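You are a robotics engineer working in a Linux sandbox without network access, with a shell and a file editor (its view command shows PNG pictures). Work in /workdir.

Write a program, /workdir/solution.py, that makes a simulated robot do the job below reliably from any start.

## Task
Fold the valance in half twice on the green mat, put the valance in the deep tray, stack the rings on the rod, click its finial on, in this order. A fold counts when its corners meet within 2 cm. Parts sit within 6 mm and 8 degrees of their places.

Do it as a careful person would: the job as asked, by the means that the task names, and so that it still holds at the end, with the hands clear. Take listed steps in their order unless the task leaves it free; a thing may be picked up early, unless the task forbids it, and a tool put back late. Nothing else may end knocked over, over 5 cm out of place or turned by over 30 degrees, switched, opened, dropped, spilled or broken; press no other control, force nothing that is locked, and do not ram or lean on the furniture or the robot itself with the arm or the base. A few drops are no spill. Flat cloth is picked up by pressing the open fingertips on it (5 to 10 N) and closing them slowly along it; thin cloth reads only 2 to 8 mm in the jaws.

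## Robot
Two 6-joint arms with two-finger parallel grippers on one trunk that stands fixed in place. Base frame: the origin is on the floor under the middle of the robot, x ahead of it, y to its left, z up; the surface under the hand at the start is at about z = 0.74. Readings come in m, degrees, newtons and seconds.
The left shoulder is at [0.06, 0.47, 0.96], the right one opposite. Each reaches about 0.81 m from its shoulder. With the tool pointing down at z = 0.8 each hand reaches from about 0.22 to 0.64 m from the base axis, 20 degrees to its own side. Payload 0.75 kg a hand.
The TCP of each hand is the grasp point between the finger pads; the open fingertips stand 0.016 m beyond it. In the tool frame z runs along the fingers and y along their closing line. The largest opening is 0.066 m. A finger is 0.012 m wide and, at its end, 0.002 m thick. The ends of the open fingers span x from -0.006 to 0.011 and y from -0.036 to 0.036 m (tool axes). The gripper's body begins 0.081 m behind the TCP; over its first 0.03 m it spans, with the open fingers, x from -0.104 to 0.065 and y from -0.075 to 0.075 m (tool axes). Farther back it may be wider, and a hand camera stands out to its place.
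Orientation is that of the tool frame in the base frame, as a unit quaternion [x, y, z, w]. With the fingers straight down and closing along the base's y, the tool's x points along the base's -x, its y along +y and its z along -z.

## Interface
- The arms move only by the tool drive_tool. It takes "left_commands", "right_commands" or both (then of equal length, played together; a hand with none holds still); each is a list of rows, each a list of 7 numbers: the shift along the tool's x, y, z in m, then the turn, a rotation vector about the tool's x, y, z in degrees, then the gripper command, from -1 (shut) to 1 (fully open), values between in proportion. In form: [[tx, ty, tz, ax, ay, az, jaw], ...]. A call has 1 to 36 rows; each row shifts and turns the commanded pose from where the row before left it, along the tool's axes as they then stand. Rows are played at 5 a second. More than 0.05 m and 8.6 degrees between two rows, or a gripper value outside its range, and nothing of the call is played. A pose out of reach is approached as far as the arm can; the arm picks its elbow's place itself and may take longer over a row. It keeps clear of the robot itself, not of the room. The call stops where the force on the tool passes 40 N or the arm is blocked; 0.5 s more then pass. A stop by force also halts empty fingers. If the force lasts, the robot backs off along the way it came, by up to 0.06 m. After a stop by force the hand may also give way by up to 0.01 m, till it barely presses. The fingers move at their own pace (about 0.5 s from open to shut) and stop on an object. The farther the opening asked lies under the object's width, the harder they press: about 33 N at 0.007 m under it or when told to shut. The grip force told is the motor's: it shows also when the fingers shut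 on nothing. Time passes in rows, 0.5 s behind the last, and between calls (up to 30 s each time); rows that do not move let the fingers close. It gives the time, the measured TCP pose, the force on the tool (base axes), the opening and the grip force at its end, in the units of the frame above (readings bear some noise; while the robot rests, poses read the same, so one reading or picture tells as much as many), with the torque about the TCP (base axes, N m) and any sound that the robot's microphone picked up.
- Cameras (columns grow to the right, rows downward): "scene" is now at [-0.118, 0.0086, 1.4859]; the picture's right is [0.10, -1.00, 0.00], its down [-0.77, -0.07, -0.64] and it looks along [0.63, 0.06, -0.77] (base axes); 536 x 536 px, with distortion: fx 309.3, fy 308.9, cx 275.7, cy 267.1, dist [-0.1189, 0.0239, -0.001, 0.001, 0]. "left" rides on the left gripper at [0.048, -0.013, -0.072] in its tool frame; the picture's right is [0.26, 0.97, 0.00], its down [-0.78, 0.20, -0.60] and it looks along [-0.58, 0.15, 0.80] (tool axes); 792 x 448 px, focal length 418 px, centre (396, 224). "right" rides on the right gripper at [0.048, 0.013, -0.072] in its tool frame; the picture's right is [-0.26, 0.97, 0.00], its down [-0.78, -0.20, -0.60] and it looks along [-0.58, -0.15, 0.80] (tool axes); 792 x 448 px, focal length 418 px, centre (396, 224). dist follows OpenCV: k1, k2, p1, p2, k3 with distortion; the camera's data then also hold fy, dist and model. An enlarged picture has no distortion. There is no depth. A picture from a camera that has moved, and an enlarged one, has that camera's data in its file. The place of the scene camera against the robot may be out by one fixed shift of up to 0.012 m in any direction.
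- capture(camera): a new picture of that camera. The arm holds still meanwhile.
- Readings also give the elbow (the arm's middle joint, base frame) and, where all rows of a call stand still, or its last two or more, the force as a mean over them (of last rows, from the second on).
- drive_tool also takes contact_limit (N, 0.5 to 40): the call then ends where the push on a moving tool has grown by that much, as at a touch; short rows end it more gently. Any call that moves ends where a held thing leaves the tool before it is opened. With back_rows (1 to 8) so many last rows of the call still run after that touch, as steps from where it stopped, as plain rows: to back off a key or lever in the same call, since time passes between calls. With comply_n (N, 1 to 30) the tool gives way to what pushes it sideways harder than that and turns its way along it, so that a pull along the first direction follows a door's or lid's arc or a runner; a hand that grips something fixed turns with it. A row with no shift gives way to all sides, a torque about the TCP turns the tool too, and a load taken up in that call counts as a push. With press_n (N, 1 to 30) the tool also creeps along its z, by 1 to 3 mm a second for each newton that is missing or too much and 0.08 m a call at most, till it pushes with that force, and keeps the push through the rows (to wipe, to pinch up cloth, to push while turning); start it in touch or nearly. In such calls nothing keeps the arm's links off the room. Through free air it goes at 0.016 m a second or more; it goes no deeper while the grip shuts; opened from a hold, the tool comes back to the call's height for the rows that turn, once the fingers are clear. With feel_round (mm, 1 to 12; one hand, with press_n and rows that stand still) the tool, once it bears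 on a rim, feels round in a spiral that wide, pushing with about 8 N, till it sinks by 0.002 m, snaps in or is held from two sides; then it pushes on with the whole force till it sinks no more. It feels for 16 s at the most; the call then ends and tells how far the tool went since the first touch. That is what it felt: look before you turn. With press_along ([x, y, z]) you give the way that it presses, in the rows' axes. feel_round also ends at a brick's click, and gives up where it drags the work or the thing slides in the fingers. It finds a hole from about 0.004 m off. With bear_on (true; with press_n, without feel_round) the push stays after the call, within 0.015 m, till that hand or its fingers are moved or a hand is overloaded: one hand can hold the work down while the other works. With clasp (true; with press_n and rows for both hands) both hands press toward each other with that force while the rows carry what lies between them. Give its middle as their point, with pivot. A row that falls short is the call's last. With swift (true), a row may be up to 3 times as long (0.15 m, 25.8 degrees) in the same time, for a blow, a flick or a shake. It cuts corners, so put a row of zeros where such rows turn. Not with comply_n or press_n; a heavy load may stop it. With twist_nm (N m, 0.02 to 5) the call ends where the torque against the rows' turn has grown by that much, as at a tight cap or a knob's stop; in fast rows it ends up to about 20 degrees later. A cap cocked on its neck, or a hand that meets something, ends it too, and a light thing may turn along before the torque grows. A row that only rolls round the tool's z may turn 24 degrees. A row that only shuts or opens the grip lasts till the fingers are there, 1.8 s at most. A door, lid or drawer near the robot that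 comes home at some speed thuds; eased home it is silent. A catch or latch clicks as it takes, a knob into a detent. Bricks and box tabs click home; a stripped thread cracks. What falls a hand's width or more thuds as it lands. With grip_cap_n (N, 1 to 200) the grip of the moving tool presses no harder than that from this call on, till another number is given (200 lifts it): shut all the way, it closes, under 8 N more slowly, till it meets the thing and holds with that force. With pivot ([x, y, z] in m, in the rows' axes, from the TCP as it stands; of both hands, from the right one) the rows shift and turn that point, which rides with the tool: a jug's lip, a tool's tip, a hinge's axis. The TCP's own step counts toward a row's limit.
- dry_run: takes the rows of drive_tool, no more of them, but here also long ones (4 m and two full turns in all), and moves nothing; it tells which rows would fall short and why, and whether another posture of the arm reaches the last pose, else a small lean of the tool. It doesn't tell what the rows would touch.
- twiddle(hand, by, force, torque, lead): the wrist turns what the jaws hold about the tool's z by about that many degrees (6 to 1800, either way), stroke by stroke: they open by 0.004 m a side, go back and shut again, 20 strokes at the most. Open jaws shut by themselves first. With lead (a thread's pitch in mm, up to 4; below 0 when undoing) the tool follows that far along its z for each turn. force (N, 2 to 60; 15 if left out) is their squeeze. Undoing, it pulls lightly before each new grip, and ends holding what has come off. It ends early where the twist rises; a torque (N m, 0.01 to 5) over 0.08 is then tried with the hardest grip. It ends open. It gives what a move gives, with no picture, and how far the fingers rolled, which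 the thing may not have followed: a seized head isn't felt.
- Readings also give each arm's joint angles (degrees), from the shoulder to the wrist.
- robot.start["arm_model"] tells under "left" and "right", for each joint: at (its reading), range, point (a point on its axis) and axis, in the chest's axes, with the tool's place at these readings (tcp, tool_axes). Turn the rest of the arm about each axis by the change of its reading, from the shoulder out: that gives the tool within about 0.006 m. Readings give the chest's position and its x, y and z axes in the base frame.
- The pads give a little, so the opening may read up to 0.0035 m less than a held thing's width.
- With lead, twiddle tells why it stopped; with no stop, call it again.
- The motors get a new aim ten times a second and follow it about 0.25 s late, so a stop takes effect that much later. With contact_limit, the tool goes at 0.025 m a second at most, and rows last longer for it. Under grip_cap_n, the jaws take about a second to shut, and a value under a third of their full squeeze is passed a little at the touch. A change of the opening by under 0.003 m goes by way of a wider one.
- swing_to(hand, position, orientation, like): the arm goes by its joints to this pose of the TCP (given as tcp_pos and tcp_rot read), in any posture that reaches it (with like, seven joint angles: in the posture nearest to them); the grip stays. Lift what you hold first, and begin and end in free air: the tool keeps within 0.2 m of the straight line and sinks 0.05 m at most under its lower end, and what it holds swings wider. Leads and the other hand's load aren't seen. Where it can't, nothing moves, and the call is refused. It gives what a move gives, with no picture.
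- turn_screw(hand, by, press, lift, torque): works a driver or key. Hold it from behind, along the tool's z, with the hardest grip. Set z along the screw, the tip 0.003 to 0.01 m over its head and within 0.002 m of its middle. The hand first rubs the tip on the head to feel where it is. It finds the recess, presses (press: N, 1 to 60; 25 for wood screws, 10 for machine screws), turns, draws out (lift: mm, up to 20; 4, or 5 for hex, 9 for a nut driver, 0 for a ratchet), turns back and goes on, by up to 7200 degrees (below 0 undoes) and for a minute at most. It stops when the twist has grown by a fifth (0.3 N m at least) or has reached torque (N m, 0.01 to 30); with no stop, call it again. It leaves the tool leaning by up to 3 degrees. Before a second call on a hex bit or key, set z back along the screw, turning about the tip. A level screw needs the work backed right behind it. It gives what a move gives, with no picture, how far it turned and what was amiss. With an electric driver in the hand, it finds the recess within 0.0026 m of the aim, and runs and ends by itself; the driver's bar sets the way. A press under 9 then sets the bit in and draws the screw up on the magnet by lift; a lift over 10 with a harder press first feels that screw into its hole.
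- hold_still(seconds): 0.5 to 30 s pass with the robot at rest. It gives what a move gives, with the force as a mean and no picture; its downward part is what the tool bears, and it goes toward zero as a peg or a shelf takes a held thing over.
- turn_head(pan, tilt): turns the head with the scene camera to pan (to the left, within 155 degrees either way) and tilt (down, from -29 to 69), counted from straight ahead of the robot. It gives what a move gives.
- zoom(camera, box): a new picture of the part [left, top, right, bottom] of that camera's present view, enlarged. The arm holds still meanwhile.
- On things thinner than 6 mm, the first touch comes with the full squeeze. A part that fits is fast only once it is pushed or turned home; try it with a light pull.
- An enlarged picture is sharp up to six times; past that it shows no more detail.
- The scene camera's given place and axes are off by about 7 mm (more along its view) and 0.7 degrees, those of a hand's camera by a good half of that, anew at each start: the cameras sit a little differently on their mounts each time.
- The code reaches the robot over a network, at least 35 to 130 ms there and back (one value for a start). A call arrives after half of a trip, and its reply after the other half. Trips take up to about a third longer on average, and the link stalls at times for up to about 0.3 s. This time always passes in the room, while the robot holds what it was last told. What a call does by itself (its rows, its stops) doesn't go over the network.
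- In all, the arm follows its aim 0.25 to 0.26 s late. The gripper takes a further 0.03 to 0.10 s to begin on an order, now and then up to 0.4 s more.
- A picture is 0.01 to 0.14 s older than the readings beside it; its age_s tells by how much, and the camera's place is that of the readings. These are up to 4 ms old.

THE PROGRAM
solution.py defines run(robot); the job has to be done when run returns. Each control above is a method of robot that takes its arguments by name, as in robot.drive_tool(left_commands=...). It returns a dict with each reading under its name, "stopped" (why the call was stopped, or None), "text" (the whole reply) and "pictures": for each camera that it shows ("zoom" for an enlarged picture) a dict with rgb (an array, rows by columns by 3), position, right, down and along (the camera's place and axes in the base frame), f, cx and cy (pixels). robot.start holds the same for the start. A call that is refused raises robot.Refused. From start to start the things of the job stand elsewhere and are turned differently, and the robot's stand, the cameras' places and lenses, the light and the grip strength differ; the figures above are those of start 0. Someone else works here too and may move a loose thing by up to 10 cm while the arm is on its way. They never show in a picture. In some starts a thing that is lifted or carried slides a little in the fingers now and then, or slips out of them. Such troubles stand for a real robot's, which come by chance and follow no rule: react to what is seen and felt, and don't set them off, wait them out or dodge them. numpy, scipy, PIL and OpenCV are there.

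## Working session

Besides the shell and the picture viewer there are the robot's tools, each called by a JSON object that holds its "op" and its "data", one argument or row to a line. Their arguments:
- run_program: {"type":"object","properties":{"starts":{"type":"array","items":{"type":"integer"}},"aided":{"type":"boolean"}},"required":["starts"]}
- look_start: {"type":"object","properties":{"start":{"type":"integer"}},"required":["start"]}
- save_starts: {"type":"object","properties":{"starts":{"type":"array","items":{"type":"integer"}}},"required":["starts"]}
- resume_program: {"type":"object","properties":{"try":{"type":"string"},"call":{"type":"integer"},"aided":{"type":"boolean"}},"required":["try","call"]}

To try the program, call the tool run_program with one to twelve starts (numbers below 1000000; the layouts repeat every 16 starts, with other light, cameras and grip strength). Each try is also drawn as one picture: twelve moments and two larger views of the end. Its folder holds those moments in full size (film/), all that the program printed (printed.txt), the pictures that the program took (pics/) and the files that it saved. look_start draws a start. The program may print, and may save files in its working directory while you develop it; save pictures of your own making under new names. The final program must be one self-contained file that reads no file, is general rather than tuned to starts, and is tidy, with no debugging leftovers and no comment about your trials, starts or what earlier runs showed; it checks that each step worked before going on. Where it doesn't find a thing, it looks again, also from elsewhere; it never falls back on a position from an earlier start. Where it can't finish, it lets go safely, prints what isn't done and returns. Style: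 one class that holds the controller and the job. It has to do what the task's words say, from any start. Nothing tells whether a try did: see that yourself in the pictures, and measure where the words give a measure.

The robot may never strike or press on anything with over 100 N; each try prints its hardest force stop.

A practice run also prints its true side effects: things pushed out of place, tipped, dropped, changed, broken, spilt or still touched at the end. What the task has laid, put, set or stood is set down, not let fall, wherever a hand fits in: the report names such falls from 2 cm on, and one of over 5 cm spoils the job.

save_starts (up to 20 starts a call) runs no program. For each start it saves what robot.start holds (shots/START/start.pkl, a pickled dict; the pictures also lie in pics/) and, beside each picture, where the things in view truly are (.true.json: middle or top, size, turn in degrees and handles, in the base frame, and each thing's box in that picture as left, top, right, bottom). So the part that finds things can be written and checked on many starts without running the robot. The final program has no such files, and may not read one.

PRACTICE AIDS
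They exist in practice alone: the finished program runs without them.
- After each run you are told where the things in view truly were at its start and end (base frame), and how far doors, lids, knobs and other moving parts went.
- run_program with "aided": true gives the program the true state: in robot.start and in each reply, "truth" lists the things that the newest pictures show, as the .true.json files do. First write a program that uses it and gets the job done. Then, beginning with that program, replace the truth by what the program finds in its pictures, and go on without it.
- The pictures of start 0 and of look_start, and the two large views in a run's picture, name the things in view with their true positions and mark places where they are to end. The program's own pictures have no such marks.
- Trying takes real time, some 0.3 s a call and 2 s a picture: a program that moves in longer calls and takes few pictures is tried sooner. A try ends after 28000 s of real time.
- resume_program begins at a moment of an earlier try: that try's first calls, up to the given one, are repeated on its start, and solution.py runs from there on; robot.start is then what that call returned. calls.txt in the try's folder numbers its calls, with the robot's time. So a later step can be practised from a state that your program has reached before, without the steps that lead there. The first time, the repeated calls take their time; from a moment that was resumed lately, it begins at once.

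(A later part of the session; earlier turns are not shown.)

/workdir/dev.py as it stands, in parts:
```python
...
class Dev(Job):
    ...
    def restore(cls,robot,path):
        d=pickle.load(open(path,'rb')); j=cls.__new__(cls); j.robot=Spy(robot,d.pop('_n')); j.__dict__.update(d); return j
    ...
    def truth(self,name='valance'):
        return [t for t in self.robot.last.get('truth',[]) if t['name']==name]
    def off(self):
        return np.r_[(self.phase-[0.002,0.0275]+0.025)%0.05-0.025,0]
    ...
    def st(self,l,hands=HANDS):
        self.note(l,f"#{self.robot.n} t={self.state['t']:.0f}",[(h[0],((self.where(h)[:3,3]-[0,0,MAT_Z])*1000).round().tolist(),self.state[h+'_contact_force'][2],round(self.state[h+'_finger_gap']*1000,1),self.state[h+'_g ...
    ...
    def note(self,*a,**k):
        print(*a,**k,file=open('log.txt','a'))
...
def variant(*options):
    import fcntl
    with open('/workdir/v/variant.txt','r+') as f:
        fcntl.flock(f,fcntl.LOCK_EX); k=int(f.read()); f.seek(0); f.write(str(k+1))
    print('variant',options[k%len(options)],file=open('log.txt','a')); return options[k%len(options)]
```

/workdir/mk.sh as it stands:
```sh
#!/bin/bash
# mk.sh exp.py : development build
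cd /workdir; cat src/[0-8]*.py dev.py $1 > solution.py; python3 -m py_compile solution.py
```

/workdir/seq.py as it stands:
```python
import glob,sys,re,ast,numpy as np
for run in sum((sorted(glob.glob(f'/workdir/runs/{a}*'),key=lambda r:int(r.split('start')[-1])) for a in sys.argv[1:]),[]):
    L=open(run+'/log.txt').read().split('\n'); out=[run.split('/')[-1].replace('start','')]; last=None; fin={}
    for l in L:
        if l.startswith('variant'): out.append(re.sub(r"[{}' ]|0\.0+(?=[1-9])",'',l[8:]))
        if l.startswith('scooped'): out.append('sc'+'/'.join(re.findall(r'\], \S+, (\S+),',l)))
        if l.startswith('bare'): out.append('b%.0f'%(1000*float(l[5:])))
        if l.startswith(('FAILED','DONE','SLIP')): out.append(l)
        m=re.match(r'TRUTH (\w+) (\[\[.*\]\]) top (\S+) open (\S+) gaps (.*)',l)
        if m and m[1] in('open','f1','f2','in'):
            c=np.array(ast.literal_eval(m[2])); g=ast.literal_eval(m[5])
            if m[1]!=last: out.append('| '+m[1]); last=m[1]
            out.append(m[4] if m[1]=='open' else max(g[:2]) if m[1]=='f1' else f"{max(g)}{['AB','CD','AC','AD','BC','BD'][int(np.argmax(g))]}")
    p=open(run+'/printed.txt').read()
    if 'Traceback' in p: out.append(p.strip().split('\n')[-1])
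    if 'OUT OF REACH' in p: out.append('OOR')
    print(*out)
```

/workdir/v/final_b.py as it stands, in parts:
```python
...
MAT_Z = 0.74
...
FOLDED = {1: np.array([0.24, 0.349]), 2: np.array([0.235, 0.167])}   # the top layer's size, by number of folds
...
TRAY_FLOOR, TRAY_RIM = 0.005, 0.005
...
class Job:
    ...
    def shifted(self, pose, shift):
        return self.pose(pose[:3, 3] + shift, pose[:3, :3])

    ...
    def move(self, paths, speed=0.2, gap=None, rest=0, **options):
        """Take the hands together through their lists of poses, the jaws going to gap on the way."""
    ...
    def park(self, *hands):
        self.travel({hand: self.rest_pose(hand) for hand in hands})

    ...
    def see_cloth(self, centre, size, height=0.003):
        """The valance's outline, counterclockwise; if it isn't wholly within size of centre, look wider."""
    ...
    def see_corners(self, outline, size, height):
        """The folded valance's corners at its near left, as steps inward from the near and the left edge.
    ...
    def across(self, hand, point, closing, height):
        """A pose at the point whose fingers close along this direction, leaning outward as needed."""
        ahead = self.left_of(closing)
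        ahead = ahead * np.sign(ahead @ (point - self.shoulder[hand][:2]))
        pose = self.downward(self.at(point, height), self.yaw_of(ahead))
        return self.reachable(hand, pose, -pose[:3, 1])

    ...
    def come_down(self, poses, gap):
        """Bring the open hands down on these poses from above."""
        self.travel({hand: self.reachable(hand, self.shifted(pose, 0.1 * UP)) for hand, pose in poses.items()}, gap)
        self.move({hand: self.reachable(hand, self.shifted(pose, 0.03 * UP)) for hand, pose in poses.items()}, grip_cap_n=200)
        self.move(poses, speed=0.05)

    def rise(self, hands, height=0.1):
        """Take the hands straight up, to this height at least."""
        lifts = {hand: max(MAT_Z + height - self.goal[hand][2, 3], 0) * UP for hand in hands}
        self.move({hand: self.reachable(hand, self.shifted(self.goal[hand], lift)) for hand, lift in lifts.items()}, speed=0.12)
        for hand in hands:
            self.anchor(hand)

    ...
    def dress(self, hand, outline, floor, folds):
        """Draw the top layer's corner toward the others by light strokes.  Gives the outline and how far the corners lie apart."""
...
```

{"op": "run_program", "data": {
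  "starts": [460,461,462,463,464,465,466,467,468,469,470,471],
  "aided": true
}}

```text
start 460: the program ran to its end; ended at 194 s after 110 calls; force stops 0; side effects: none; picture: runs/119_start460/film.png
truly, at the start (base frame, m): valance middle [0.434, 0.011, 0.746], its own corners [[0.379, -0.011, 0.742], [0.331, -0.235, 0.745], [0.425, 0.037, 0.754], [0.553, 0.255, 0.742]], 60% lying open; green mat top [0.612, 0.019, 0.74], turned -90.0 degrees; order tray top [0.443, -0.374, 0.745], turned -93.0 degrees; curtain ring rod middle [0.564, 0.403, 0.785], turned -23.0 degrees; curtain ring middle [0.34, 0.377, 0.75], turned -72.0 degrees; curtain ring middle [0.371, 0.544, 0.745], turned -168.0 degrees; curtain ring middle [0.493, 0.271, 0.745], turned -88.0 degrees; curtain ring middle [0.276, 0.366, 0.75], turned 33.0 degrees; curtain ring middle [0.32, 0.465, 0.745], turned 135.0 degrees; ball finial middle [0.408, 0.304, 0.76], turned -81.0 degrees; curtain ring tray middle [0.331, 0.327, 0.744], turned -81.0 degrees; deep tray middle [0.443, -0.374, 0.755], turned -93.0 degrees
truly, at the end (base frame, m): valance middle [0.443, -0.378, 0.749], its own corners [[0.326, -0.296, 0.746], [0.331, -0.293, 0.749], [0.333, -0.284, 0.75], [0.336, -0.297, 0.754]], 26% lying open; green mat top [0.612, 0.019, 0.74], turned -90.0 degrees; order tray top [0.444, -0.378, 0.745], turned -93.0 degrees; curtain ring rod middle [0.564, 0.403, 0.785], turned -23.0 degrees; curtain ring middle [0.34, 0.377, 0.75], turned -72.0 degrees; curtain ring middle [0.371, 0.544, 0.745], turned -168.0 degrees; curtain ring middle [0.493, 0.271, 0.745], turned -88.0 degrees; curtain ring middle [0.276, 0.366, 0.75], turned 33.0 degrees; curtain ring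 middle [0.32, 0.465, 0.745], turned 135.0 degrees; ball finial middle [0.408, 0.304, 0.76], turned -81.0 degrees; curtain ring tray middle [0.331, 0.327, 0.744], turned -81.0 degrees; deep tray middle [0.444, -0.378, 0.755], turned -93.0 degrees; bobbin case middle [0.35, -0.62, 0.747], turned -90.0 degrees; hem guide middle [0.275, -0.664, 0.748], turned -90.0 degrees; bobbin cover middle [0.445, -0.625, 0.758], turned -90.0 degrees; wound bobbin middle [0.35, -0.69, 0.746], turned -90.0 degrees

start 461: the program ran to its end; ended at 226 s after 131 calls; force stops 0; side effects: none; picture: runs/119_start461/film.png
truly, at the start (base frame, m): valance middle [0.434, 0.111, 0.746], its own corners [[0.379, 0.089, 0.742], [0.331, -0.135, 0.745], [0.425, 0.137, 0.754], [0.553, 0.355, 0.742]], 60% lying open; green mat top [0.612, 0.119, 0.74], turned -90.0 degrees; order tray top [0.385, -0.279, 0.745], turned -94.0 degrees; curtain ring rod middle [0.517, 0.483, 0.785], turned -1.0 degrees; curtain ring middle [0.392, 0.601, 0.745], turned 141.0 degrees; curtain ring middle [0.273, 0.375, 0.75], turned -85.0 degrees; curtain ring middle [0.422, 0.373, 0.75], turned 163.0 degrees; curtain ring middle [0.622, 0.487, 0.745], turned -118.0 degrees; curtain ring middle [0.531, 0.391, 0.745], turned -131.0 degrees; ball finial middle [0.282, 0.552, 0.755], turned -98.0 degrees; curtain ring tray middle [0.34, 0.415, 0.744], turned -85.0 degrees; deep tray middle [0.385, -0.279, 0.755], turned -94.0 degrees
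truly, at the end (base frame, m): valance middle [0.39, -0.282, 0.748], its own corners [[0.273, -0.197, 0.746], [0.282, -0.193, 0.75], [0.285, -0.185, 0.751], [0.284, -0.199, 0.754]], 26% lying open; green mat top [0.612, 0.119, 0.74], turned -90.0 degrees; order tray top [0.386, -0.284, 0.745], turned -94.0 degrees; curtain ring rod middle [0.517, 0.483, 0.785], turned -1.0 degrees; curtain ring middle [0.392, 0.601, 0.745], turned 141.0 degrees; curtain ring middle [0.273, 0.375, 0.75], turned -85.0 degrees; curtain ring middle [0.422, 0.373, 0.75], turned 163.0 degrees; curtain ring middle [0.622, 0.487, 0.745], turned -118.0 degrees; curtain ring middle [0.531, 0.391, 0.745], turned -131.0 degrees; ball finial middle [0.282, 0.552, 0.755], turned -98.0 degrees; curtain ring tray middle [0.34, 0.415, 0.744], turned -85.0 degrees; hem guide middle [0.275, -0.564, 0.748], turned -90.0 degrees; bobbin case middle [0.35, -0.52, 0.747], turned -90.0 degrees; wound bobbin middle [0.35, -0.59, 0.746], turned -90.0 degrees; deep tray middle [0.386, -0.284, 0.755], turned -94.0 degrees; bobbin cover middle [0.445, -0.525, 0.758], turned -90.0 degrees
Perhaps not done: the corners of the valance seem to lie 2.4 cm apart.

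start 462: the program ran to its end; ended at 220 s after 117 calls; force stops 0; side effects: none; picture: runs/119_start462/film.png
truly, at the start (base frame, m): valance middle [0.434, 0.011, 0.746], its own corners [[0.379, -0.011, 0.742], [0.331, -0.235, 0.745], [0.425, 0.037, 0.754], [0.553, 0.255, 0.742]], 60% lying open; green mat top [0.612, 0.019, 0.74], turned -90.0 degrees; order tray top [0.446, -0.391, 0.745], turned -81.0 degrees; curtain ring rod middle [0.626, 0.327, 0.785], turned -22.0 degrees; curtain ring middle [0.261, 0.346, 0.75], turned -89.0 degrees; curtain ring middle [0.406, 0.343, 0.75], turned 44.0 degrees; curtain ring middle [0.512, 0.278, 0.745], turned -179.0 degrees; curtain ring middle [0.495, 0.364, 0.745], turned 14.0 degrees; curtain ring middle [0.397, 0.484, 0.745], turned -44.0 degrees; ball finial middle [0.253, 0.275, 0.76], turned 163.0 degrees; curtain ring tray middle [0.331, 0.313, 0.744], turned -89.0 degrees; deep tray middle [0.446, -0.391, 0.755], turned -81.0 degrees
truly, at the end (base frame, m): valance middle [0.448, -0.391, 0.749], its own corners [[0.312, -0.341, 0.746], [0.32, -0.333, 0.749], [0.322, -0.32, 0.75], [0.324, -0.335, 0.753]], 27% lying open; green mat top [0.612, 0.019, 0.74], turned -90.0 degrees; order tray top [0.45, -0.389, 0.745], turned -82.0 degrees; curtain ring rod middle [0.626, 0.327, 0.785], turned -22.0 degrees; curtain ring middle [0.261, 0.346, 0.75], turned -89.0 degrees; curtain ring middle [0.406, 0.343, 0.75], turned 44.0 degrees; curtain ring middle [0.512, 0.278, 0.745], turned -179.0 degrees; curtain ring middle [0.495, 0.364, 0.745], turned 14.0 degrees; curtain ring middle [0.397, 0.484, 0.745], turned -44.0 degrees; ball finial middle [0.253, 0.275, 0.76],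 turned 163.0 degrees; curtain ring tray middle [0.331, 0.313, 0.744], turned -89.0 degrees; bobbin case middle [0.35, -0.62, 0.747], turned -90.0 degrees; deep tray middle [0.45, -0.389, 0.755], turned -82.0 degrees; hem guide middle [0.275, -0.664, 0.748], turned -90.0 degrees; bobbin cover middle [0.445, -0.625, 0.758], turned -90.0 degrees; wound bobbin middle [0.35, -0.69, 0.746], turned -90.0 degrees
Perhaps not done: the corners of the valance seem to lie 2.3 cm apart.

start 463: the program ran to its end; ended at 218 s after 117 calls; force stops 0; side effects: none; picture: runs/119_start463/film.png
truly, at the start (base frame, m): valance middle [0.415, 0.013, 0.746], its own corners [[0.36, -0.009, 0.742], [0.313, -0.233, 0.745], [0.407, 0.04, 0.755], [0.532, 0.258, 0.742]], 60% lying open; green mat top [0.612, 0.019, 0.74], turned -90.0 degrees; order tray top [0.387, -0.39, 0.745], turned -88.0 degrees; curtain ring rod middle [0.521, 0.307, 0.785], turned -87.0 degrees; curtain ring middle [0.317, 0.298, 0.75], turned -21.0 degrees; curtain ring middle [0.247, 0.295, 0.75], turned -88.0 degrees; curtain ring middle [0.382, 0.31, 0.75], turned -12.0 degrees; curtain ring middle [0.479, 0.386, 0.745], turned -172.0 degrees; curtain ring middle [0.613, 0.345, 0.745], turned 119.0 degrees; ball finial middle [0.379, 0.488, 0.755], turned -105.0 degrees; curtain ring tray middle [0.315, 0.333, 0.744], turned -88.0 degrees; deep tray middle [0.387, -0.39, 0.755], turned -88.0 degrees
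truly, at the end (base frame, m): valance middle [0.39, -0.391, 0.748], its own corners [[0.269, -0.313, 0.746], [0.275, -0.31, 0.749], [0.276, -0.301, 0.75], [0.278, -0.316, 0.753]], 27% lying open; green mat top [0.612, 0.019, 0.74], turned -90.0 degrees; order tray top [0.388, -0.393, 0.745], turned -88.0 degrees; curtain ring rod middle [0.521, 0.307, 0.785], turned -87.0 degrees; curtain ring middle [0.317, 0.298, 0.75], turned -21.0 degrees; curtain ring middle [0.247, 0.295, 0.75], turned -88.0 degrees; curtain ring middle [0.382, 0.31, 0.75], turned -12.0 degrees; curtain ring middle [0.479, 0.386, 0.745], turned -172.0 degrees; curtain ring middle [0.613, 0.345, 0.745], turned 119.0 degrees; ball finial middle [0.379, 0.488, 0.755], turned -105.0 degrees; curtain ring tray middle [0.315, 0.333, 0.744], turned -88.0 degrees; deep tray middle [0.388, -0.393, 0.755], turned -88.0 degrees; bobbin case middle [0.35, -0.62, 0.747], turned -90.0 degrees; hem guide middle [0.275, -0.664, 0.748], turned -90.0 degrees; bobbin cover middle [0.445, -0.625, 0.758], turned -90.0 degrees; wound bobbin middle [0.35, -0.69, 0.746], turned -90.0 degrees

start 464: the program ran to its end; ended at 245 s after 131 calls; force stops 0; side effects: none; picture: runs/119_start464/film.png
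truly, at the start (base frame, m): valance middle [0.434, 0.061, 0.746], its own corners [[0.379, 0.039, 0.742], [0.331, -0.185, 0.745], [0.425, 0.087, 0.754], [0.553, 0.305, 0.742]], 60% lying open; green mat top [0.612, 0.069, 0.74], turned -90.0 degrees; order tray top [0.427, -0.34, 0.745], turned -102.0 degrees; curtain ring rod middle [0.562, 0.37, 0.785], turned -88.0 degrees; curtain ring middle [0.291, 0.534, 0.745], turned 118.0 degrees; curtain ring middle [0.272, 0.398, 0.75], turned 27.0 degrees; curtain ring middle [0.337, 0.41, 0.75], turned -87.0 degrees; curtain ring middle [0.424, 0.552, 0.745], turned 167.0 degrees; curtain ring middle [0.554, 0.462, 0.745], turned -69.0 degrees; ball finial middle [0.478, 0.454, 0.755], turned -60.0 degrees; curtain ring tray middle [0.337, 0.375, 0.744], turned -87.0 degrees; deep tray middle [0.427, -0.34, 0.755], turned -102.0 degrees
truly, at the end (base frame, m): valance middle [0.432, -0.347, 0.749], its own corners [[0.328, -0.241, 0.746], [0.34, -0.242, 0.748], [0.341, -0.236, 0.75], [0.34, -0.248, 0.752]], 26% lying open; green mat top [0.612, 0.069, 0.74], turned -90.0 degrees; order tray top [0.43, -0.343, 0.745], turned -102.0 degrees; curtain ring rod middle [0.562, 0.37, 0.785], turned -88.0 degrees; curtain ring middle [0.291, 0.534, 0.745], turned 118.0 degrees; curtain ring middle [0.272, 0.398, 0.75], turned 27.0 degrees; curtain ring middle [0.337, 0.41, 0.75], turned -87.0 degrees; curtain ring middle [0.424, 0.552, 0.745], turned 167.0 degrees; curtain ring middle [0.554, 0.462, 0.745], turned -69.0 degrees; ball finial middle [0.478, 0.454, 0.755], turned -60.0 degrees; curtain ring tray middle [0.337, 0.375, 0.744], turned -87.0 degrees; hem guide middle [0.275, -0.614, 0.748], turned -90.0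 degrees; bobbin case middle [0.35, -0.57, 0.747], turned -90.0 degrees; deep tray middle [0.43, -0.343, 0.755], turned -102.0 degrees; wound bobbin middle [0.35, -0.64, 0.746], turned -90.0 degrees; bobbin cover middle [0.445, -0.575, 0.758], turned -90.0 degrees

start 465: the program ran to its end; ended at 234 s after 138 calls; force stops 0; side effects: none; picture: runs/119_start465/film.png
truly, at the start (base frame, m): valance middle [0.434, 0.012, 0.746], its own corners [[0.379, -0.011, 0.742], [0.331, -0.234, 0.745], [0.425, 0.038, 0.754], [0.553, 0.255, 0.742]], 60% lying open; green mat top [0.612, 0.019, 0.74], turned -90.0 degrees; order tray top [0.424, -0.367, 0.745], turned -87.0 degrees; curtain ring rod middle [0.518, 0.31, 0.785], turned -88.0 degrees; curtain ring middle [0.314, 0.292, 0.75], turned 15.0 degrees; curtain ring middle [0.425, 0.269, 0.75], turned -77.0 degrees; curtain ring middle [0.402, 0.348, 0.75], turned -133.0 degrees; curtain ring middle [0.417, 0.468, 0.745], turned -103.0 degrees; curtain ring middle [0.626, 0.294, 0.745], turned 119.0 degrees; ball finial middle [0.306, 0.545, 0.755], turned 1.0 degrees; curtain ring tray middle [0.35, 0.316, 0.744], turned -91.0 degrees; deep tray middle [0.424, -0.367, 0.755], turned -87.0 degrees
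truly, at the end (base frame, m): valance middle [0.422, -0.365, 0.748], its own corners [[0.298, -0.291, 0.746], [0.304, -0.288, 0.75], [0.308, -0.278, 0.75], [0.308, -0.292, 0.753]], 27% lying open; green mat top [0.612, 0.019, 0.74], turned -90.0 degrees; order tray top [0.421, -0.367, 0.745], turned -88.0 degrees; curtain ring rod middle [0.518, 0.31, 0.785], turned -88.0 degrees; curtain ring middle [0.314, 0.292, 0.75], turned 15.0 degrees; curtain ring middle [0.425, 0.269, 0.75], turned -77.0 degrees; curtain ring middle [0.402, 0.348, 0.75], turned -133.0 degrees; curtain ring middle [0.417, 0.468, 0.745], turned -103.0 degrees; curtain ring middle [0.626, 0.294, 0.745], turned 119.0 degrees; ball finial middle [0.306, 0.545, 0.755], turned 1.0 degrees; curtain ring tray middle [0.35, 0.316, 0.744], turned -91.0 degrees; deep tray middle [0.421, -0.367, 0.755], turned -88.0 degrees; bobbin case middle [0.35, -0.62, 0.747], turned -90.0 degrees; hem guide middle [0.275, -0.664, 0.748], turned -90.0 degrees; bobbin cover middle [0.445, -0.625, 0.758], turned -90.0 degrees; wound bobbin middle [0.35, -0.69, 0.746], turned -90.0 degrees
Perhaps not done: the corners of the valance seem to lie 2.7 cm apart.

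start 466: the program ran to its end; ended at 237 s after 134 calls; force stops 0; side effects: none; picture: runs/119_start466/film.png
truly, at the start (base frame, m): valance middle [0.434, 0.011, 0.746], its own corners [[0.379, -0.011, 0.742], [0.331, -0.235, 0.745], [0.425, 0.037, 0.754], [0.553, 0.255, 0.742]], 60% lying open; green mat top [0.612, 0.019, 0.74], turned -90.0 degrees; order tray top [0.403, -0.368, 0.745], turned -88.0 degrees; curtain ring rod middle [0.515, 0.31, 0.785], turned -90.0 degrees; curtain ring middle [0.315, 0.296, 0.75], turned 159.0 degrees; curtain ring middle [0.362, 0.483, 0.745], turned -103.0 degrees; curtain ring middle [0.489, 0.514, 0.745], turned -98.0 degrees; curtain ring middle [0.4, 0.371, 0.75], turned 6.0 degrees; curtain ring middle [0.565, 0.398, 0.745], turned 35.0 degrees; ball finial middle [0.257, 0.357, 0.76], turned 80.0 degrees; curtain ring tray middle [0.333, 0.324, 0.744], turned -88.0 degrees; deep tray middle [0.403, -0.368, 0.755], turned -88.0 degrees
truly, at the end (base frame, m): valance middle [0.402, -0.378, 0.749], its own corners [[0.279, -0.303, 0.746], [0.284, -0.302, 0.749], [0.286, -0.293, 0.75], [0.287, -0.305, 0.754]], 26% lying open; green mat top [0.612, 0.019, 0.74], turned -90.0 degrees; order tray top [0.404, -0.373, 0.745], turned -88.0 degrees; curtain ring rod middle [0.515, 0.31, 0.785], turned -90.0 degrees; curtain ring middle [0.315, 0.296, 0.75], turned 159.0 degrees; curtain ring middle [0.362, 0.483, 0.745], turned -103.0 degrees; curtain ring middle [0.489, 0.514, 0.745], turned -98.0 degrees; curtain ring middle [0.4, 0.371, 0.75], turned 6.0 degrees; curtain ring middle [0.565, 0.398, 0.745], turned 35.0 degrees; ball finial middle [0.257, 0.357, 0.76], turned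 80.0 degrees; curtain ring tray middle [0.333, 0.324, 0.744], turned -88.0 degrees; deep tray middle [0.404, -0.373, 0.755], turned -88.0 degrees; bobbin case middle [0.35, -0.62, 0.747], turned -90.0 degrees; hem guide middle [0.275, -0.664, 0.748], turned -90.0 degrees; bobbin cover middle [0.445, -0.625, 0.758], turned -90.0 degrees; wound bobbin middle [0.35, -0.69, 0.746], turned -90.0 degrees

start 467: the program ran to its end; ended at 260 s after 148 calls; force stops 0; side effects: none; picture: runs/119_start467/film.png
truly, at the start (base frame, m): valance middle [0.434, 0.011, 0.746], its own corners [[0.379, -0.011, 0.742], [0.331, -0.235, 0.745], [0.425, 0.037, 0.754], [0.553, 0.255, 0.742]], 60% lying open; green mat top [0.612, 0.019, 0.74], turned -90.0 degrees; curtain ring rod middle [0.578, 0.329, 0.785], turned 2.0 degrees; curtain ring middle [0.475, 0.334, 0.745], turned -103.0 degrees; curtain ring middle [0.293, 0.354, 0.75], turned -135.0 degrees; curtain ring middle [0.377, 0.345, 0.75], turned 83.0 degrees; curtain ring middle [0.345, 0.507, 0.745], turned -121.0 degrees; curtain ring middle [0.486, 0.406, 0.745], turned -55.0 degrees; ball finial middle [0.347, 0.269, 0.76], turned -165.0 degrees; curtain ring tray middle [0.328, 0.318, 0.744], turned -85.0 degrees; deep tray middle [0.405, -0.377, 0.755], turned -94.0 degrees
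truly, at the end (base frame, m): valance middle [0.411, -0.378, 0.749], its own corners [[0.296, -0.291, 0.746], [0.304, -0.287, 0.75], [0.308, -0.277, 0.75], [0.307, -0.288, 0.754]], 27% lying open; green mat top [0.612, 0.019, 0.74], turned -90.0 degrees; order tray top [0.407, -0.379, 0.745], turned -94.0 degrees; curtain ring rod middle [0.578, 0.329, 0.785], turned 2.0 degrees; curtain ring middle [0.475, 0.334, 0.745], turned -103.0 degrees; curtain ring middle [0.293, 0.354, 0.75], turned -135.0 degrees; curtain ring middle [0.377, 0.345, 0.75], turned 83.0 degrees; curtain ring middle [0.345, 0.507, 0.745], turned -121.0 degrees; curtain ring middle [0.486, 0.406, 0.745], turned -55.0 degrees; ball finial middle [0.347, 0.269, 0.76], turned -165.0 degrees; curtain ring tray middle [0.328, 0.318, 0.744], turned -85.0 degrees; deep tray middle [0.407, -0.379, 0.755], turned -94.0 degrees; bobbin case middle [0.35, -0.62, 0.747], turned -90.0 degrees; hem guide middle [0.275, -0.664, 0.748], turned -90.0 degrees; bobbin cover middle [0.445, -0.625, 0.758], turned -90.0 degrees; wound bobbin middle [0.35, -0.69, 0.746], turned -90.0 degrees

start 468: the program ran to its end; ended at 247 s after 141 calls; force stops 0; side effects: none; picture: runs/119_start468/film.png
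truly, at the start (base frame, m): valance middle [0.434, 0.011, 0.746], its own corners [[0.379, -0.011, 0.742], [0.331, -0.235, 0.745], [0.425, 0.037, 0.754], [0.553, 0.255, 0.742]], 60% lying open; green mat top [0.612, 0.019, 0.74], turned -90.0 degrees; curtain ring rod middle [0.509, 0.308, 0.785], turned -93.0 degrees; curtain ring middle [0.266, 0.476, 0.745], turned 109.0 degrees; curtain ring middle [0.514, 0.398, 0.745], turned -169.0 degrees; curtain ring middle [0.595, 0.374, 0.745], turned -69.0 degrees; curtain ring middle [0.309, 0.332, 0.75], turned -82.0 degrees; curtain ring middle [0.349, 0.44, 0.745], turned 33.0 degrees; ball finial middle [0.427, 0.483, 0.755], turned 74.0 degrees; curtain ring tray middle [0.319, 0.312, 0.744], turned -89.0 degrees
truly, at the end (base frame, m): valance middle [0.415, -0.389, 0.749], its own corners [[0.289, -0.317, 0.746], [0.294, -0.314, 0.748], [0.297, -0.306, 0.748], [0.302, -0.318, 0.754]], 26% lying open; green mat top [0.612, 0.019, 0.74], turned -90.0 degrees; order tray top [0.419, -0.392, 0.745], turned -90.0 degrees; curtain ring rod middle [0.509, 0.308, 0.785], turned -93.0 degrees; curtain ring middle [0.266, 0.476, 0.745], turned 109.0 degrees; curtain ring middle [0.514, 0.398, 0.745], turned -169.0 degrees; curtain ring middle [0.595, 0.374, 0.745], turned -69.0 degrees; curtain ring middle [0.309, 0.332, 0.75], turned -82.0 degrees; curtain ring middle [0.349, 0.44, 0.745], turned 33.0 degrees; ball finial middle [0.427, 0.483, 0.755], turned 74.0 degrees; curtain ring tray middle [0.319, 0.312, 0.744], turned -89.0 degrees; deep tray middle [0.419, -0.392, 0.755], turned -90.0 degrees; bobbin case middle [0.35, -0.62, 0.747], turned -90.0 degrees; hem guide middle [0.275, -0.664, 0.748], turned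 -90.0 degrees; bobbin cover middle [0.445, -0.625, 0.758], turned -90.0 degrees; wound bobbin middle [0.35, -0.69, 0.746], turned -90.0 degrees

start 469: the program ran to its end; ended at 276 s after 166 calls; force stops 0; side effects: none; picture: runs/119_start469/film.png
truly, at the start (base frame, m): valance middle [0.434, 0.012, 0.746], its own corners [[0.379, -0.011, 0.742], [0.331, -0.234, 0.745], [0.425, 0.038, 0.754], [0.553, 0.255, 0.742]], 60% lying open; green mat top [0.612, 0.019, 0.74], turned -90.0 degrees; order tray top [0.449, -0.379, 0.745], turned -82.0 degrees; curtain ring rod middle [0.546, 0.359, 0.785], turned -87.0 degrees; curtain ring middle [0.371, 0.455, 0.745], turned -76.0 degrees; curtain ring middle [0.284, 0.34, 0.75], turned -44.0 degrees; curtain ring middle [0.39, 0.335, 0.75], turned -100.0 degrees; curtain ring middle [0.304, 0.263, 0.75], turned -14.0 degrees; curtain ring middle [0.315, 0.565, 0.745], turned -18.0 degrees; ball finial middle [0.418, 0.263, 0.76], turned -94.0 degrees; curtain ring tray middle [0.349, 0.303, 0.744], turned -94.0 degrees
truly, at the end (base frame, m): valance middle [0.452, -0.385, 0.749], its own corners [[0.324, -0.31, 0.746], [0.328, -0.327, 0.75], [0.326, -0.314, 0.75], [0.329, -0.323, 0.755]], 26% lying open; green mat top [0.612, 0.019, 0.74], turned -90.0 degrees; order tray top [0.449, -0.382, 0.745], turned -83.0 degrees; curtain ring rod middle [0.546, 0.359, 0.785], turned -87.0 degrees; curtain ring middle [0.371, 0.455, 0.745], turned -76.0 degrees; curtain ring middle [0.284, 0.34, 0.75], turned -44.0 degrees; curtain ring middle [0.39, 0.335, 0.75], turned -100.0 degrees; curtain ring middle [0.304, 0.263, 0.75], turned -14.0 degrees; curtain ring middle [0.315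, 0.565, 0.745], turned -18.0 degrees; ball finial middle [0.418, 0.263, 0.76], turned -94.0 degrees; curtain ring tray middle [0.349, 0.303, 0.744], turned -94.0 degrees; bobbin case middle [0.35, -0.62, 0.747], turned -90.0 degrees; hem guide middle [0.275, -0.664, 0.748], turned -90.0 degrees; deep tray middle [0.449, -0.382, 0.755], turned -83.0 degrees; bobbin cover middle [0.445, -0.625, 0.758], turned -90.0 degrees; wound bobbin middle [0.35, -0.69, 0.746], turned -90.0 degrees

start 470: the program ran to its end; ended at 213 s after 120 calls; force stops 0; side effects: none; picture: runs/119_start470/film.png
truly, at the start (base frame, m): valance middle [0.484, 0.111, 0.746], its own corners [[0.429, 0.089, 0.742], [0.381, -0.135, 0.745], [0.475, 0.137, 0.754], [0.603, 0.355, 0.742]], 60% lying open; green mat top [0.662, 0.119, 0.74], turned -90.0 degrees; order tray top [0.496, -0.274, 0.745], turned -95.0 degrees; curtain ring rod middle [0.617, 0.416, 0.785], turned -116.0 degrees; curtain ring middle [0.311, 0.45, 0.75], turned -90.0 degrees; curtain ring middle [0.484, 0.541, 0.745], turned -103.0 degrees; curtain ring middle [0.311, 0.38, 0.75], turned -69.0 degrees; curtain ring middle [0.364, 0.548, 0.745], turned -85.0 degrees; curtain ring middle [0.575, 0.513, 0.745], turned 91.0 degrees; ball finial middle [0.436, 0.362, 0.76], turned -115.0 degrees; curtain ring tray middle [0.38, 0.414, 0.744], turned -90.0 degrees; deep tray middle [0.496, -0.274, 0.755], turned -95.0 degrees
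truly, at the end (base frame, m): valance middle [0.502, -0.273, 0.749], its own corners [[0.384, -0.188, 0.746], [0.392, -0.185, 0.75], [0.396, -0.177, 0.75], [0.396, -0.189, 0.753]], 27% lying open; green mat top [0.662, 0.119, 0.74], turned -90.0 degrees; order tray top [0.499, -0.274, 0.745], turned -95.0 degrees; curtain ring rod middle [0.617, 0.416, 0.785], turned -116.0 degrees; curtain ring middle [0.311, 0.45, 0.75], turned -90.0 degrees; curtain ring middle [0.484, 0.541, 0.745], turned -103.0 degrees; curtain ring middle [0.311, 0.38, 0.75], turned -69.0 degrees; curtain ring middle [0.364, 0.548, 0.745], turned -85.0 degrees; curtain ring middle [0.575, 0.513, 0.745], turned 91.0 degrees; ball finial middle [0.436, 0.362, 0.76], turned -115.0 degrees; hem guide middle [0.325, -0.564, 0.748], turned -90.0 degrees; curtain ring tray middle [0.38, 0.414, 0.744], turned -90.0 degrees; bobbin case middle [0.4, -0.52, 0.747], turned -90.0 degrees; wound bobbin middle [0.4, -0.59, 0.746], turned -90.0 degrees; guide thumb nut middle [0.32, -0.655, 0.745], turned -90.0 degrees; bobbin cover middle [0.495, -0.525, 0.758], turned -90.0 degrees

start 471: the program ran to its end; ended at 230 s after 127 calls; force stops 0; side effects: none; picture: runs/119_start471/film.png
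truly, at the start (base frame, m): valance middle [0.484, 0.061, 0.746], its own corners [[0.429, 0.039, 0.742], [0.381, -0.185, 0.745], [0.475, 0.087, 0.754], [0.603, 0.305, 0.742]], 60% lying open; green mat top [0.662, 0.069, 0.74], turned -90.0 degrees; order tray top [0.481, -0.342, 0.745], turned -92.0 degrees; curtain ring rod middle [0.572, 0.378, 0.785], turned -83.0 degrees; curtain ring middle [0.331, 0.412, 0.75], turned -101.0 degrees; curtain ring middle [0.531, 0.566, 0.745], turned -132.0 degrees; curtain ring middle [0.535, 0.462, 0.745], turned -94.0 degrees; curtain ring middle [0.406, 0.329, 0.75], turned 119.0 degrees; curtain ring middle [0.435, 0.403, 0.75], turned 25.0 degrees; ball finial middle [0.68, 0.358, 0.755], turned -26.0 degrees; curtain ring tray middle [0.381, 0.369, 0.744], turned -101.0 degrees
truly, at the end (base frame, m): valance middle [0.482, -0.344, 0.749], its own corners [[0.357, -0.271, 0.746], [0.365, -0.267, 0.75], [0.365, -0.257, 0.75], [0.371, -0.27, 0.755]], 26% lying open; green mat top [0.662, 0.069, 0.74], turned -90.0 degrees; order tray top [0.483, -0.346, 0.745], turned -93.0 degrees; curtain ring rod middle [0.572, 0.378, 0.785], turned -83.0 degrees; curtain ring middle [0.331, 0.412, 0.75], turned -101.0 degrees; curtain ring middle [0.531, 0.566, 0.745], turned -132.0 degrees; curtain ring middle [0.535, 0.462, 0.745], turned -94.0 degrees; curtain ring middle [0.406, 0.329, 0.75], turned 119.0 degrees; curtain ring middle [0.435, 0.403, 0.75], turned 25.0 degrees; ball finial middle [0.68, 0.358, 0.755], turned -26.0 degrees; curtain ring tray middle [0.381, 0.369, 0.744], turned -101.0 degrees; hem guide middle [0.325, -0.614, 0.748], turned -90.0 degrees; bobbin case middle [0.4, -0.57, 0.747], turned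 -90.0 degrees; wound bobbin middle [0.4, -0.64, 0.746], turned -90.0 degrees; deep tray middle [0.483, -0.346, 0.755], turned -93.0 degrees; bobbin cover middle [0.495, -0.575, 0.758], turned -90.0 degrees
OUT OF REACH 67
```

```bash
cd /workdir; python3 seq.py 119; python3 st2.py 119; python3 t11.py 119; grep -c pinched runs/119*/log.txt | tr '\n' ' '
```

```text
119_460 | open 0.6 0.96 | f1 16 16 12 b14 | f2 19AD 19AD 19AD sc10.0/3.5 | in 16AD 16AD 14AC DONE
119_461 | open 0.6 0.94 | f1 17 17 10 9 b12 | f2 17AD 17AD 14AC 14AC sc10.1/7.3 | in 19CD 19CD 17AC DONE
119_462 | open 0.6 0.99 | f1 19 19 10 b11 | f2 13CD 13CD 13CD sc4.2/3.0 | in 21CD 21CD 20CD 23AC DONE
119_463 | open 0.6 0.91 | f1 17 17 11 b13 | f2 20AD 20AD 15AD 15AD sc10.6/4.3 | in 20CD 20CD 14CD DONE
119_464 | open 0.6 0.95 | f1 18 18 13 12 12 b12 | f2 18AD 18AD 11AB 11AB sc4.2/5.0 | in 16CD 16CD 15AD DONE
119_465 | open 0.6 0.92 | f1 19 19 11 10 b12 | f2 18AD 18AD 14AC 14AC sc8.7/8.4 | in 18AC 18AC 18AC 18AC 17AC DONE
119_466 | open 0.6 0.93 | f1 17 17 15 10 b11 | f2 19AD 19AD 12AD 12AD sc3.6/4.0 | in 22CD 22CD 14AD 13CD DONE
119_467 | open 0.6 0.95 | f1 18 18 17 16 16 13 11 b12 | f2 19AD 19AD 14AD 14AD sc4.9/4.3 | in 17AC 17AC 18AC DONE
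119_468 | open 0.6 0.95 | f1 18 18 15 12 b15 | f2 20AD 20AD 17AD 14AD 14AD sc4.8/2.1 | in 22CD 22CD 22AD 14CD DONE
119_469 | open 0.6 0.91 | f1 18 18 18 13 13 b13 | f2 25AD 25AD 19AD 17AD 17AD 17AD sc5.5/8.6 | in 26AD 26AD 24AD 23AD 19AD 17AB DONE
119_470 | open 0.6 0.9 | f1 19 19 9 b13 | f2 19AD 19AD 14AD 14AD sc9.5/9.0 | in 19AD 19AD 17AC DONE
119_471 | open 0.6 0.99 | f1 17 17 11 b13 | f2 20AD 20AD 15AD 15AD sc4.2/2.1 | in 22AD 22AD 17AD 16AC DONE OOR
         f1 B-A D-C       | dressed          | f2 B C D less A          | dressed                  | tray                     | dressed
119_460     3  10  -1 -15 |   5   8   1 -11 |   2   4   0  10  13   7 |   2   4   0  10  13   7 |   6   3   8  11  13  -2 |   5   3   7  11  10  -1
119_461     2  13  -3 -17 |   7   3   5  -6 |   5   4   4  10  13   7 |   5   5   4  11   8   5 |   9   5  11  13  10  -6 |   8   5  10  13  10  -1
119_462     2  12  -5 -18 |   6   4   0  -9 |   9   5   2  11   6  -1 |   9   5   2  11   6  -1 |   9   5  12  16  13  -5 |   9   7  13  19  13   4
119_463     4  13  -2 -17 |   5   7   2 -10 |   5   4   3  11  15   6 |   5   3   0   9  10   5 |   7   2   8  11   9  -9 |   7   2   8  11   9  -3
119_464     3  15  -3 -18 |   7   7   3 -11 |   9   4   4   7  15   2 |  10   3   5   7   9   0 |  11   2  11   8  12  -8 |  11   2  11   8  13  -4
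119_465     2  15  -5 -18 |   8   5   3  -9 |   2   4   1  12  12   8 |   2   5   2  13   5   5 |   7   2  12  13  12  -4 |   7   2  11  13  11  -1
119_466     2  13  -4 -16 |   5   6   1 -10 |   3   2   3   8  14   4 |   4   2   3   8   8   2 |   6   0   8  10  10 -11 |   5   0   8  10   8  -2
119_467     3  12  -4 -17 |   6   5   2 -10 |   4   3   4  10  15   5 |   4   3   5  10  11   5 |   8   3  11  13  13  -1 |   7   4  11  14  10   3
119_468    -4  14  -5 -17 |   1   6   3  -9 |   3   3   3   9  17   5 |   3   3   0   7  10   3 |   5   3   8  11  19  -6 |   5   3   8  11  12  -1
119_469     1  15  -2 -17 |   5   9   0 -12 |   1 -10  -4  -5  -3 -23 |   0  -9  -5  -3  -4 -14 |   1 -17   0  -9   0 -25 |   1 -17   1  -4   3 -12
119_470     1  13  -4 -18 |   7   4   2  -8 |   5   5   3   9  16   8 |   5   5   4  10  11   6 |   7   5  11  13  18  -1 |   7   5  11  13  12   1
119_471     1  12  -1 -16 |   4   6   5  -9 |   5   3   1   8  15   5 |   6   3   1   7  10   3 |   7   5   8  15  18  -1 |   7   4   7  14  13   2
median      2  13  -4 -17 |   6   6   2 -10 |   4   4   3  10  14   5 |   4   3   2  10  10   4 |   7   3  10  12  12  -6 |   7   3   9  12  10  -1
mad         1   1   2   1 |   1   1   1   1 |   2   1   1   2   2   3 |   2   1   3   2   2   2 |   1   2   2   1   4   5 |   2   1   3   2   2   3
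119_460 bare 14 gap 2.4 R  -9  5 L-far -22  -6 far y  -2 lgap 2.2 A-B [-5. -8.] D-C [  1. -11.] yaw   0 [[2, 4], [0, 10], [13, 7]]
119_461 bare 12 gap 1.8 R -11  4 L-far -18  -4 far y  -2 lgap 2.3 A-B [-7. -3.] D-C [ 5. -6.] yaw  -0 [[5, 4], [4, 10], [13, 7]]
119_462 bare 11 gap 2.4 R -10  3 L-far -18  -4 far y  -3 lgap 3.0 A-B [-6. -4.] D-C [ 0. -9.] yaw  -1 [[9, 5], [2, 11], [6, -1]]
119_463 bare 13 gap 2.4 R -11  3 L-far -20  -3 far y  -3 lgap 2.2 A-B [-5. -7.] D-C [  2. -10.] yaw   0 [[5, 4], [3, 11], [15, 6]]
119_464 bare 12 gap 2.5 R -12  3 L-far -20  -5 far y  -4 lgap 2.3 A-B [-7. -7.] D-C [  3. -11.] yaw  -0 [[9, 4], [4, 7], [15, 2]]
119_465 bare 12 gap 2.5 R -13  2 L-far -20  -4 far y  -3 lgap 2.2 A-B [-8. -5.] D-C [ 3. -9.] yaw  -0 [[2, 4], [1, 12], [12, 8]]
119_466 bare 11 gap 2.5 R -10  4 L-far -18  -6 far y  -2 lgap 2.3 A-B [-5. -6.] D-C [  1. -10.] yaw  -2 [[3, 2], [3, 8], [14, 4]]
119_467 bare 12 gap 2.5 R  -9  5 L-far -20  -6 far y  -2 lgap 2.2 A-B [-6. -5.] D-C [  3. -10.] yaw  -5 [[4, 3], [4, 10], [15, 5]]
119_468 bare 15 gap 2.5 R  -6  4 L-far -21  -7 far y   3 lgap 2.2 A-B [-1. -6.] D-C [ 3. -9.] yaw  -1 [[3, 3], [3, 9], [17, 5]]
119_469 bare 13 gap 2.3 R -11  2 L-far -21  -2 far y  -4 lgap 2.3 A-B [-5. -9.] D-C [  0. -12.] yaw  -2 [[1, -10], [-4, -5], [-3, -23]]
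119_470 bare 13 gap 2.5 R -11  6 L-far -21  -3 far y  -2 lgap 2.2 A-B [-7. -4.] D-C [ 2. -8.] yaw  -1 [[5, 5], [3, 9], [16, 8]]
119_471 bare 13 gap 2.8 R -10  4 L-far -23  -4 far y  -3 lgap 2.1 A-B [-4. -6.] D-C [ 5. -9.] yaw   0 [[5, 3], [1, 8], [15, 5]]
runs/119_start460/log.txt:3 runs/119_start461/log.txt:4 runs/119_start462/log.txt:3 runs/119_start463/log.txt:3 runs/119_start464/log.txt:3 runs/119_start465/log.txt:3 runs/119_start466/log.txt:3 runs/119_start467/log.txt:3 runs/119_start468/log.txt:3 runs/119_start469/log.txt:3 runs/119_start470/log.txt:3 runs/119_start471/log.txt:3 
```

```bash
cd /workdir; grep -H 'CHECKPOINT dragged' runs/119*/log.txt | cut -c6-; cat > e70.py <<'E'
class T(Dev):
    def rel(self,l):
        c=(np.array(self.truth()[0]['own_corners'])+self.off()-[0,0,MAT_Z])*1000
        self.note('REL',l,c[0].round(),(c[1:]-c[0]).round().astype(int).tolist())
    def poke(self,hand,point,closing,height,shift):
        pose = self.across(hand, point, closing, height)
        self.come_down({hand: pose}, 0.001); self.rel('down'); self.st('down',[hand])
        self.move({hand: self.shifted(pose, np.r_[shift, 0])}, speed=0.02, rest=1); self.rel('pushed'); self.st('pushed',[hand])
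        self.rise([hand]); self.park(hand); self.rel('up')
V=[dict(at=(0.018,-0.007),h=0.001,sh=(-0.006,0.015)),dict(at=(0.018,0.004),h=0.003,sh=(-0.008,0.008))]
def run(robot):
    s,v=variant(*[(s,v) for s in('119_start462','119_start467') for v in V])
    j=T.restore(robot,f'/workdir/runs/{s}/ck_dragged.pkl')
    o=j.see_cloth((0.4,-0.15),0.45,TRAY_FLOOR+0.003); j.rel('start')
    origin,ways,top,nearest,leftmost=j.see_corners(o,FOLDED[2],TRAY_FLOOR+0.008); j.note('REL est',top*1000,nearest*1000,leftmost*1000)
    j.poke('right',origin+(leftmost+v['at'])@ways,ways[1],TRAY_FLOOR+v['h'],np.array(v['sh'])@ways)
    j.dress('right',o,TRAY_FLOOR,2); j.rel('dressed')
E
./mk.sh e70.py; echo -n 0 > v/variant.txt
```

```text
119_start460/log.txt:CHECKPOINT dragged call 92 t 166.7
119_start461/log.txt:CHECKPOINT dragged call 113 t 200.0
119_start462/log.txt:CHECKPOINT dragged call 92 t 183.1
119_start463/log.txt:CHECKPOINT dragged call 99 t 190.3
119_start464/log.txt:CHECKPOINT dragged call 113 t 217.8
119_start465/log.txt:CHECKPOINT dragged call 106 t 185.9
119_start466/log.txt:CHECKPOINT dragged call 109 t 201.4
119_start467/log.txt:CHECKPOINT dragged call 130 t 233.1
119_start468/log.txt:CHECKPOINT dragged call 116 t 207.2
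119_start469/log.txt:CHECKPOINT dragged call 127 t 220.1
119_start470/log.txt:CHECKPOINT dragged call 102 t 186.5
119_start471/log.txt:CHECKPOINT dragged call 102 t 193.3
```

```bash
cd /workdir && ls && ls v | head -50 && cp solution.py v/e70_build.py && cp v/final_b.py solution.py && wc -l solution.py && cat e70.py && cat v/variant.txt
```

```text
__pycache__
base.py
build.py
cloth.py
dev.py
e1.py
e10.py
e11.py
e12.py
e13.py
e14.py
e15.py
e16.py
e17.py
e18.py
e19.py
e2.py
e20.py
e21.py
e22.py
e23.py
e24.py
e25.py
e26.py
e27.py
e28.py
e29.py
e3.py
e30.py
e31.py
e32.py
e33.py
e34.py
e35.py
e36.py
e37.py
e38.py
e39.py
e4.py
e40.py
e41.py
e42.py
e43.py
e44.py
e45.py
e46.py
e47.py
e48.py
e49.py
e5.py
e50.py
e51.py
e52.py
e53.py
e54.py
e55.py
e56.py
e57.py
e58.py
e59.py
e6.py
e60.py
e61.py
e62.py
e63.py
e64.py
e65.py
e66.py
e67.py
e68.py
e69.py
e7.py
e70.py
e8.py
e9.py
ed.py
fitarm.py
full.py
gaps.py
grid.py
mk.sh
ms.py
off1.py
pics
rel.py
runs
seq.py
sheet.py
shots
solution.py
src
st2.py
start0
t.py
t1.py
t10.py
t11.py
t2.py
t3.py
t4.py
t5.py
t6.py
t7.py
t8.py
t9.py
t_aim.py
t_cal.py
t_cl.py
t_cl2.py
t_col.py
t_fin.py
t_flap.py
t_fr.py
t_geo.py
t_hov.py
t_lay.py
t_loc.py
t_loc2.py
t_prof.py
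t_st.py
t_top.py
tab.py
tips.py
tools.py
v
zs.py
a.png
final_a.py
final_b.py
l.png
m0.png
m1.png
m2.png
m3.png
src_070
src_109
t.png
t4.pkl
t5.pkl
variant.txt
z.png
1435 solution.py
class T(Dev):
    def rel(self,l):
        c=(np.array(self.truth()[0]['own_corners'])+self.off()-[0,0,MAT_Z])*1000
        self.note('REL',l,c[0].round(),(c[1:]-c[0]).round().astype(int).tolist())
    def poke(self,hand,point,closing,height,shift):
        pose = self.across(hand, point, closing, height)
        self.come_down({hand: pose}, 0.001); self.rel('down'); self.st('down',[hand])
        self.move({hand: self.shifted(pose, np.r_[shift, 0])}, speed=0.02, rest=1); self.rel('pushed'); self.st('pushed',[hand])
        self.rise([hand]); self.park(hand); self.rel('up')
V=[dict(at=(0.018,-0.007),h=0.001,sh=(-0.006,0.015)),dict(at=(0.018,0.004),h=0.003,sh=(-0.008,0.008))]
def run(robot):
    s,v=variant(*[(s,v) for s in('119_start462','119_start467') for v in V])
    j=T.restore(robot,f'/workdir/runs/{s}/ck_dragged.pkl')
    o=j.see_cloth((0.4,-0.15),0.45,TRAY_FLOOR+0.003); j.rel('start')
    origin,ways,top,nearest,leftmost=j.see_corners(o,FOLDED[2],TRAY_FLOOR+0.008); j.note('REL est',top*1000,nearest*1000,leftmost*1000)
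    j.poke('right',origin+(leftmost+v['at'])@ways,ways[1],TRAY_FLOOR+v['h'],np.array(v['sh'])@ways)
    j.dress('right',o,TRAY_FLOOR,2); j.rel('dressed')
0
```

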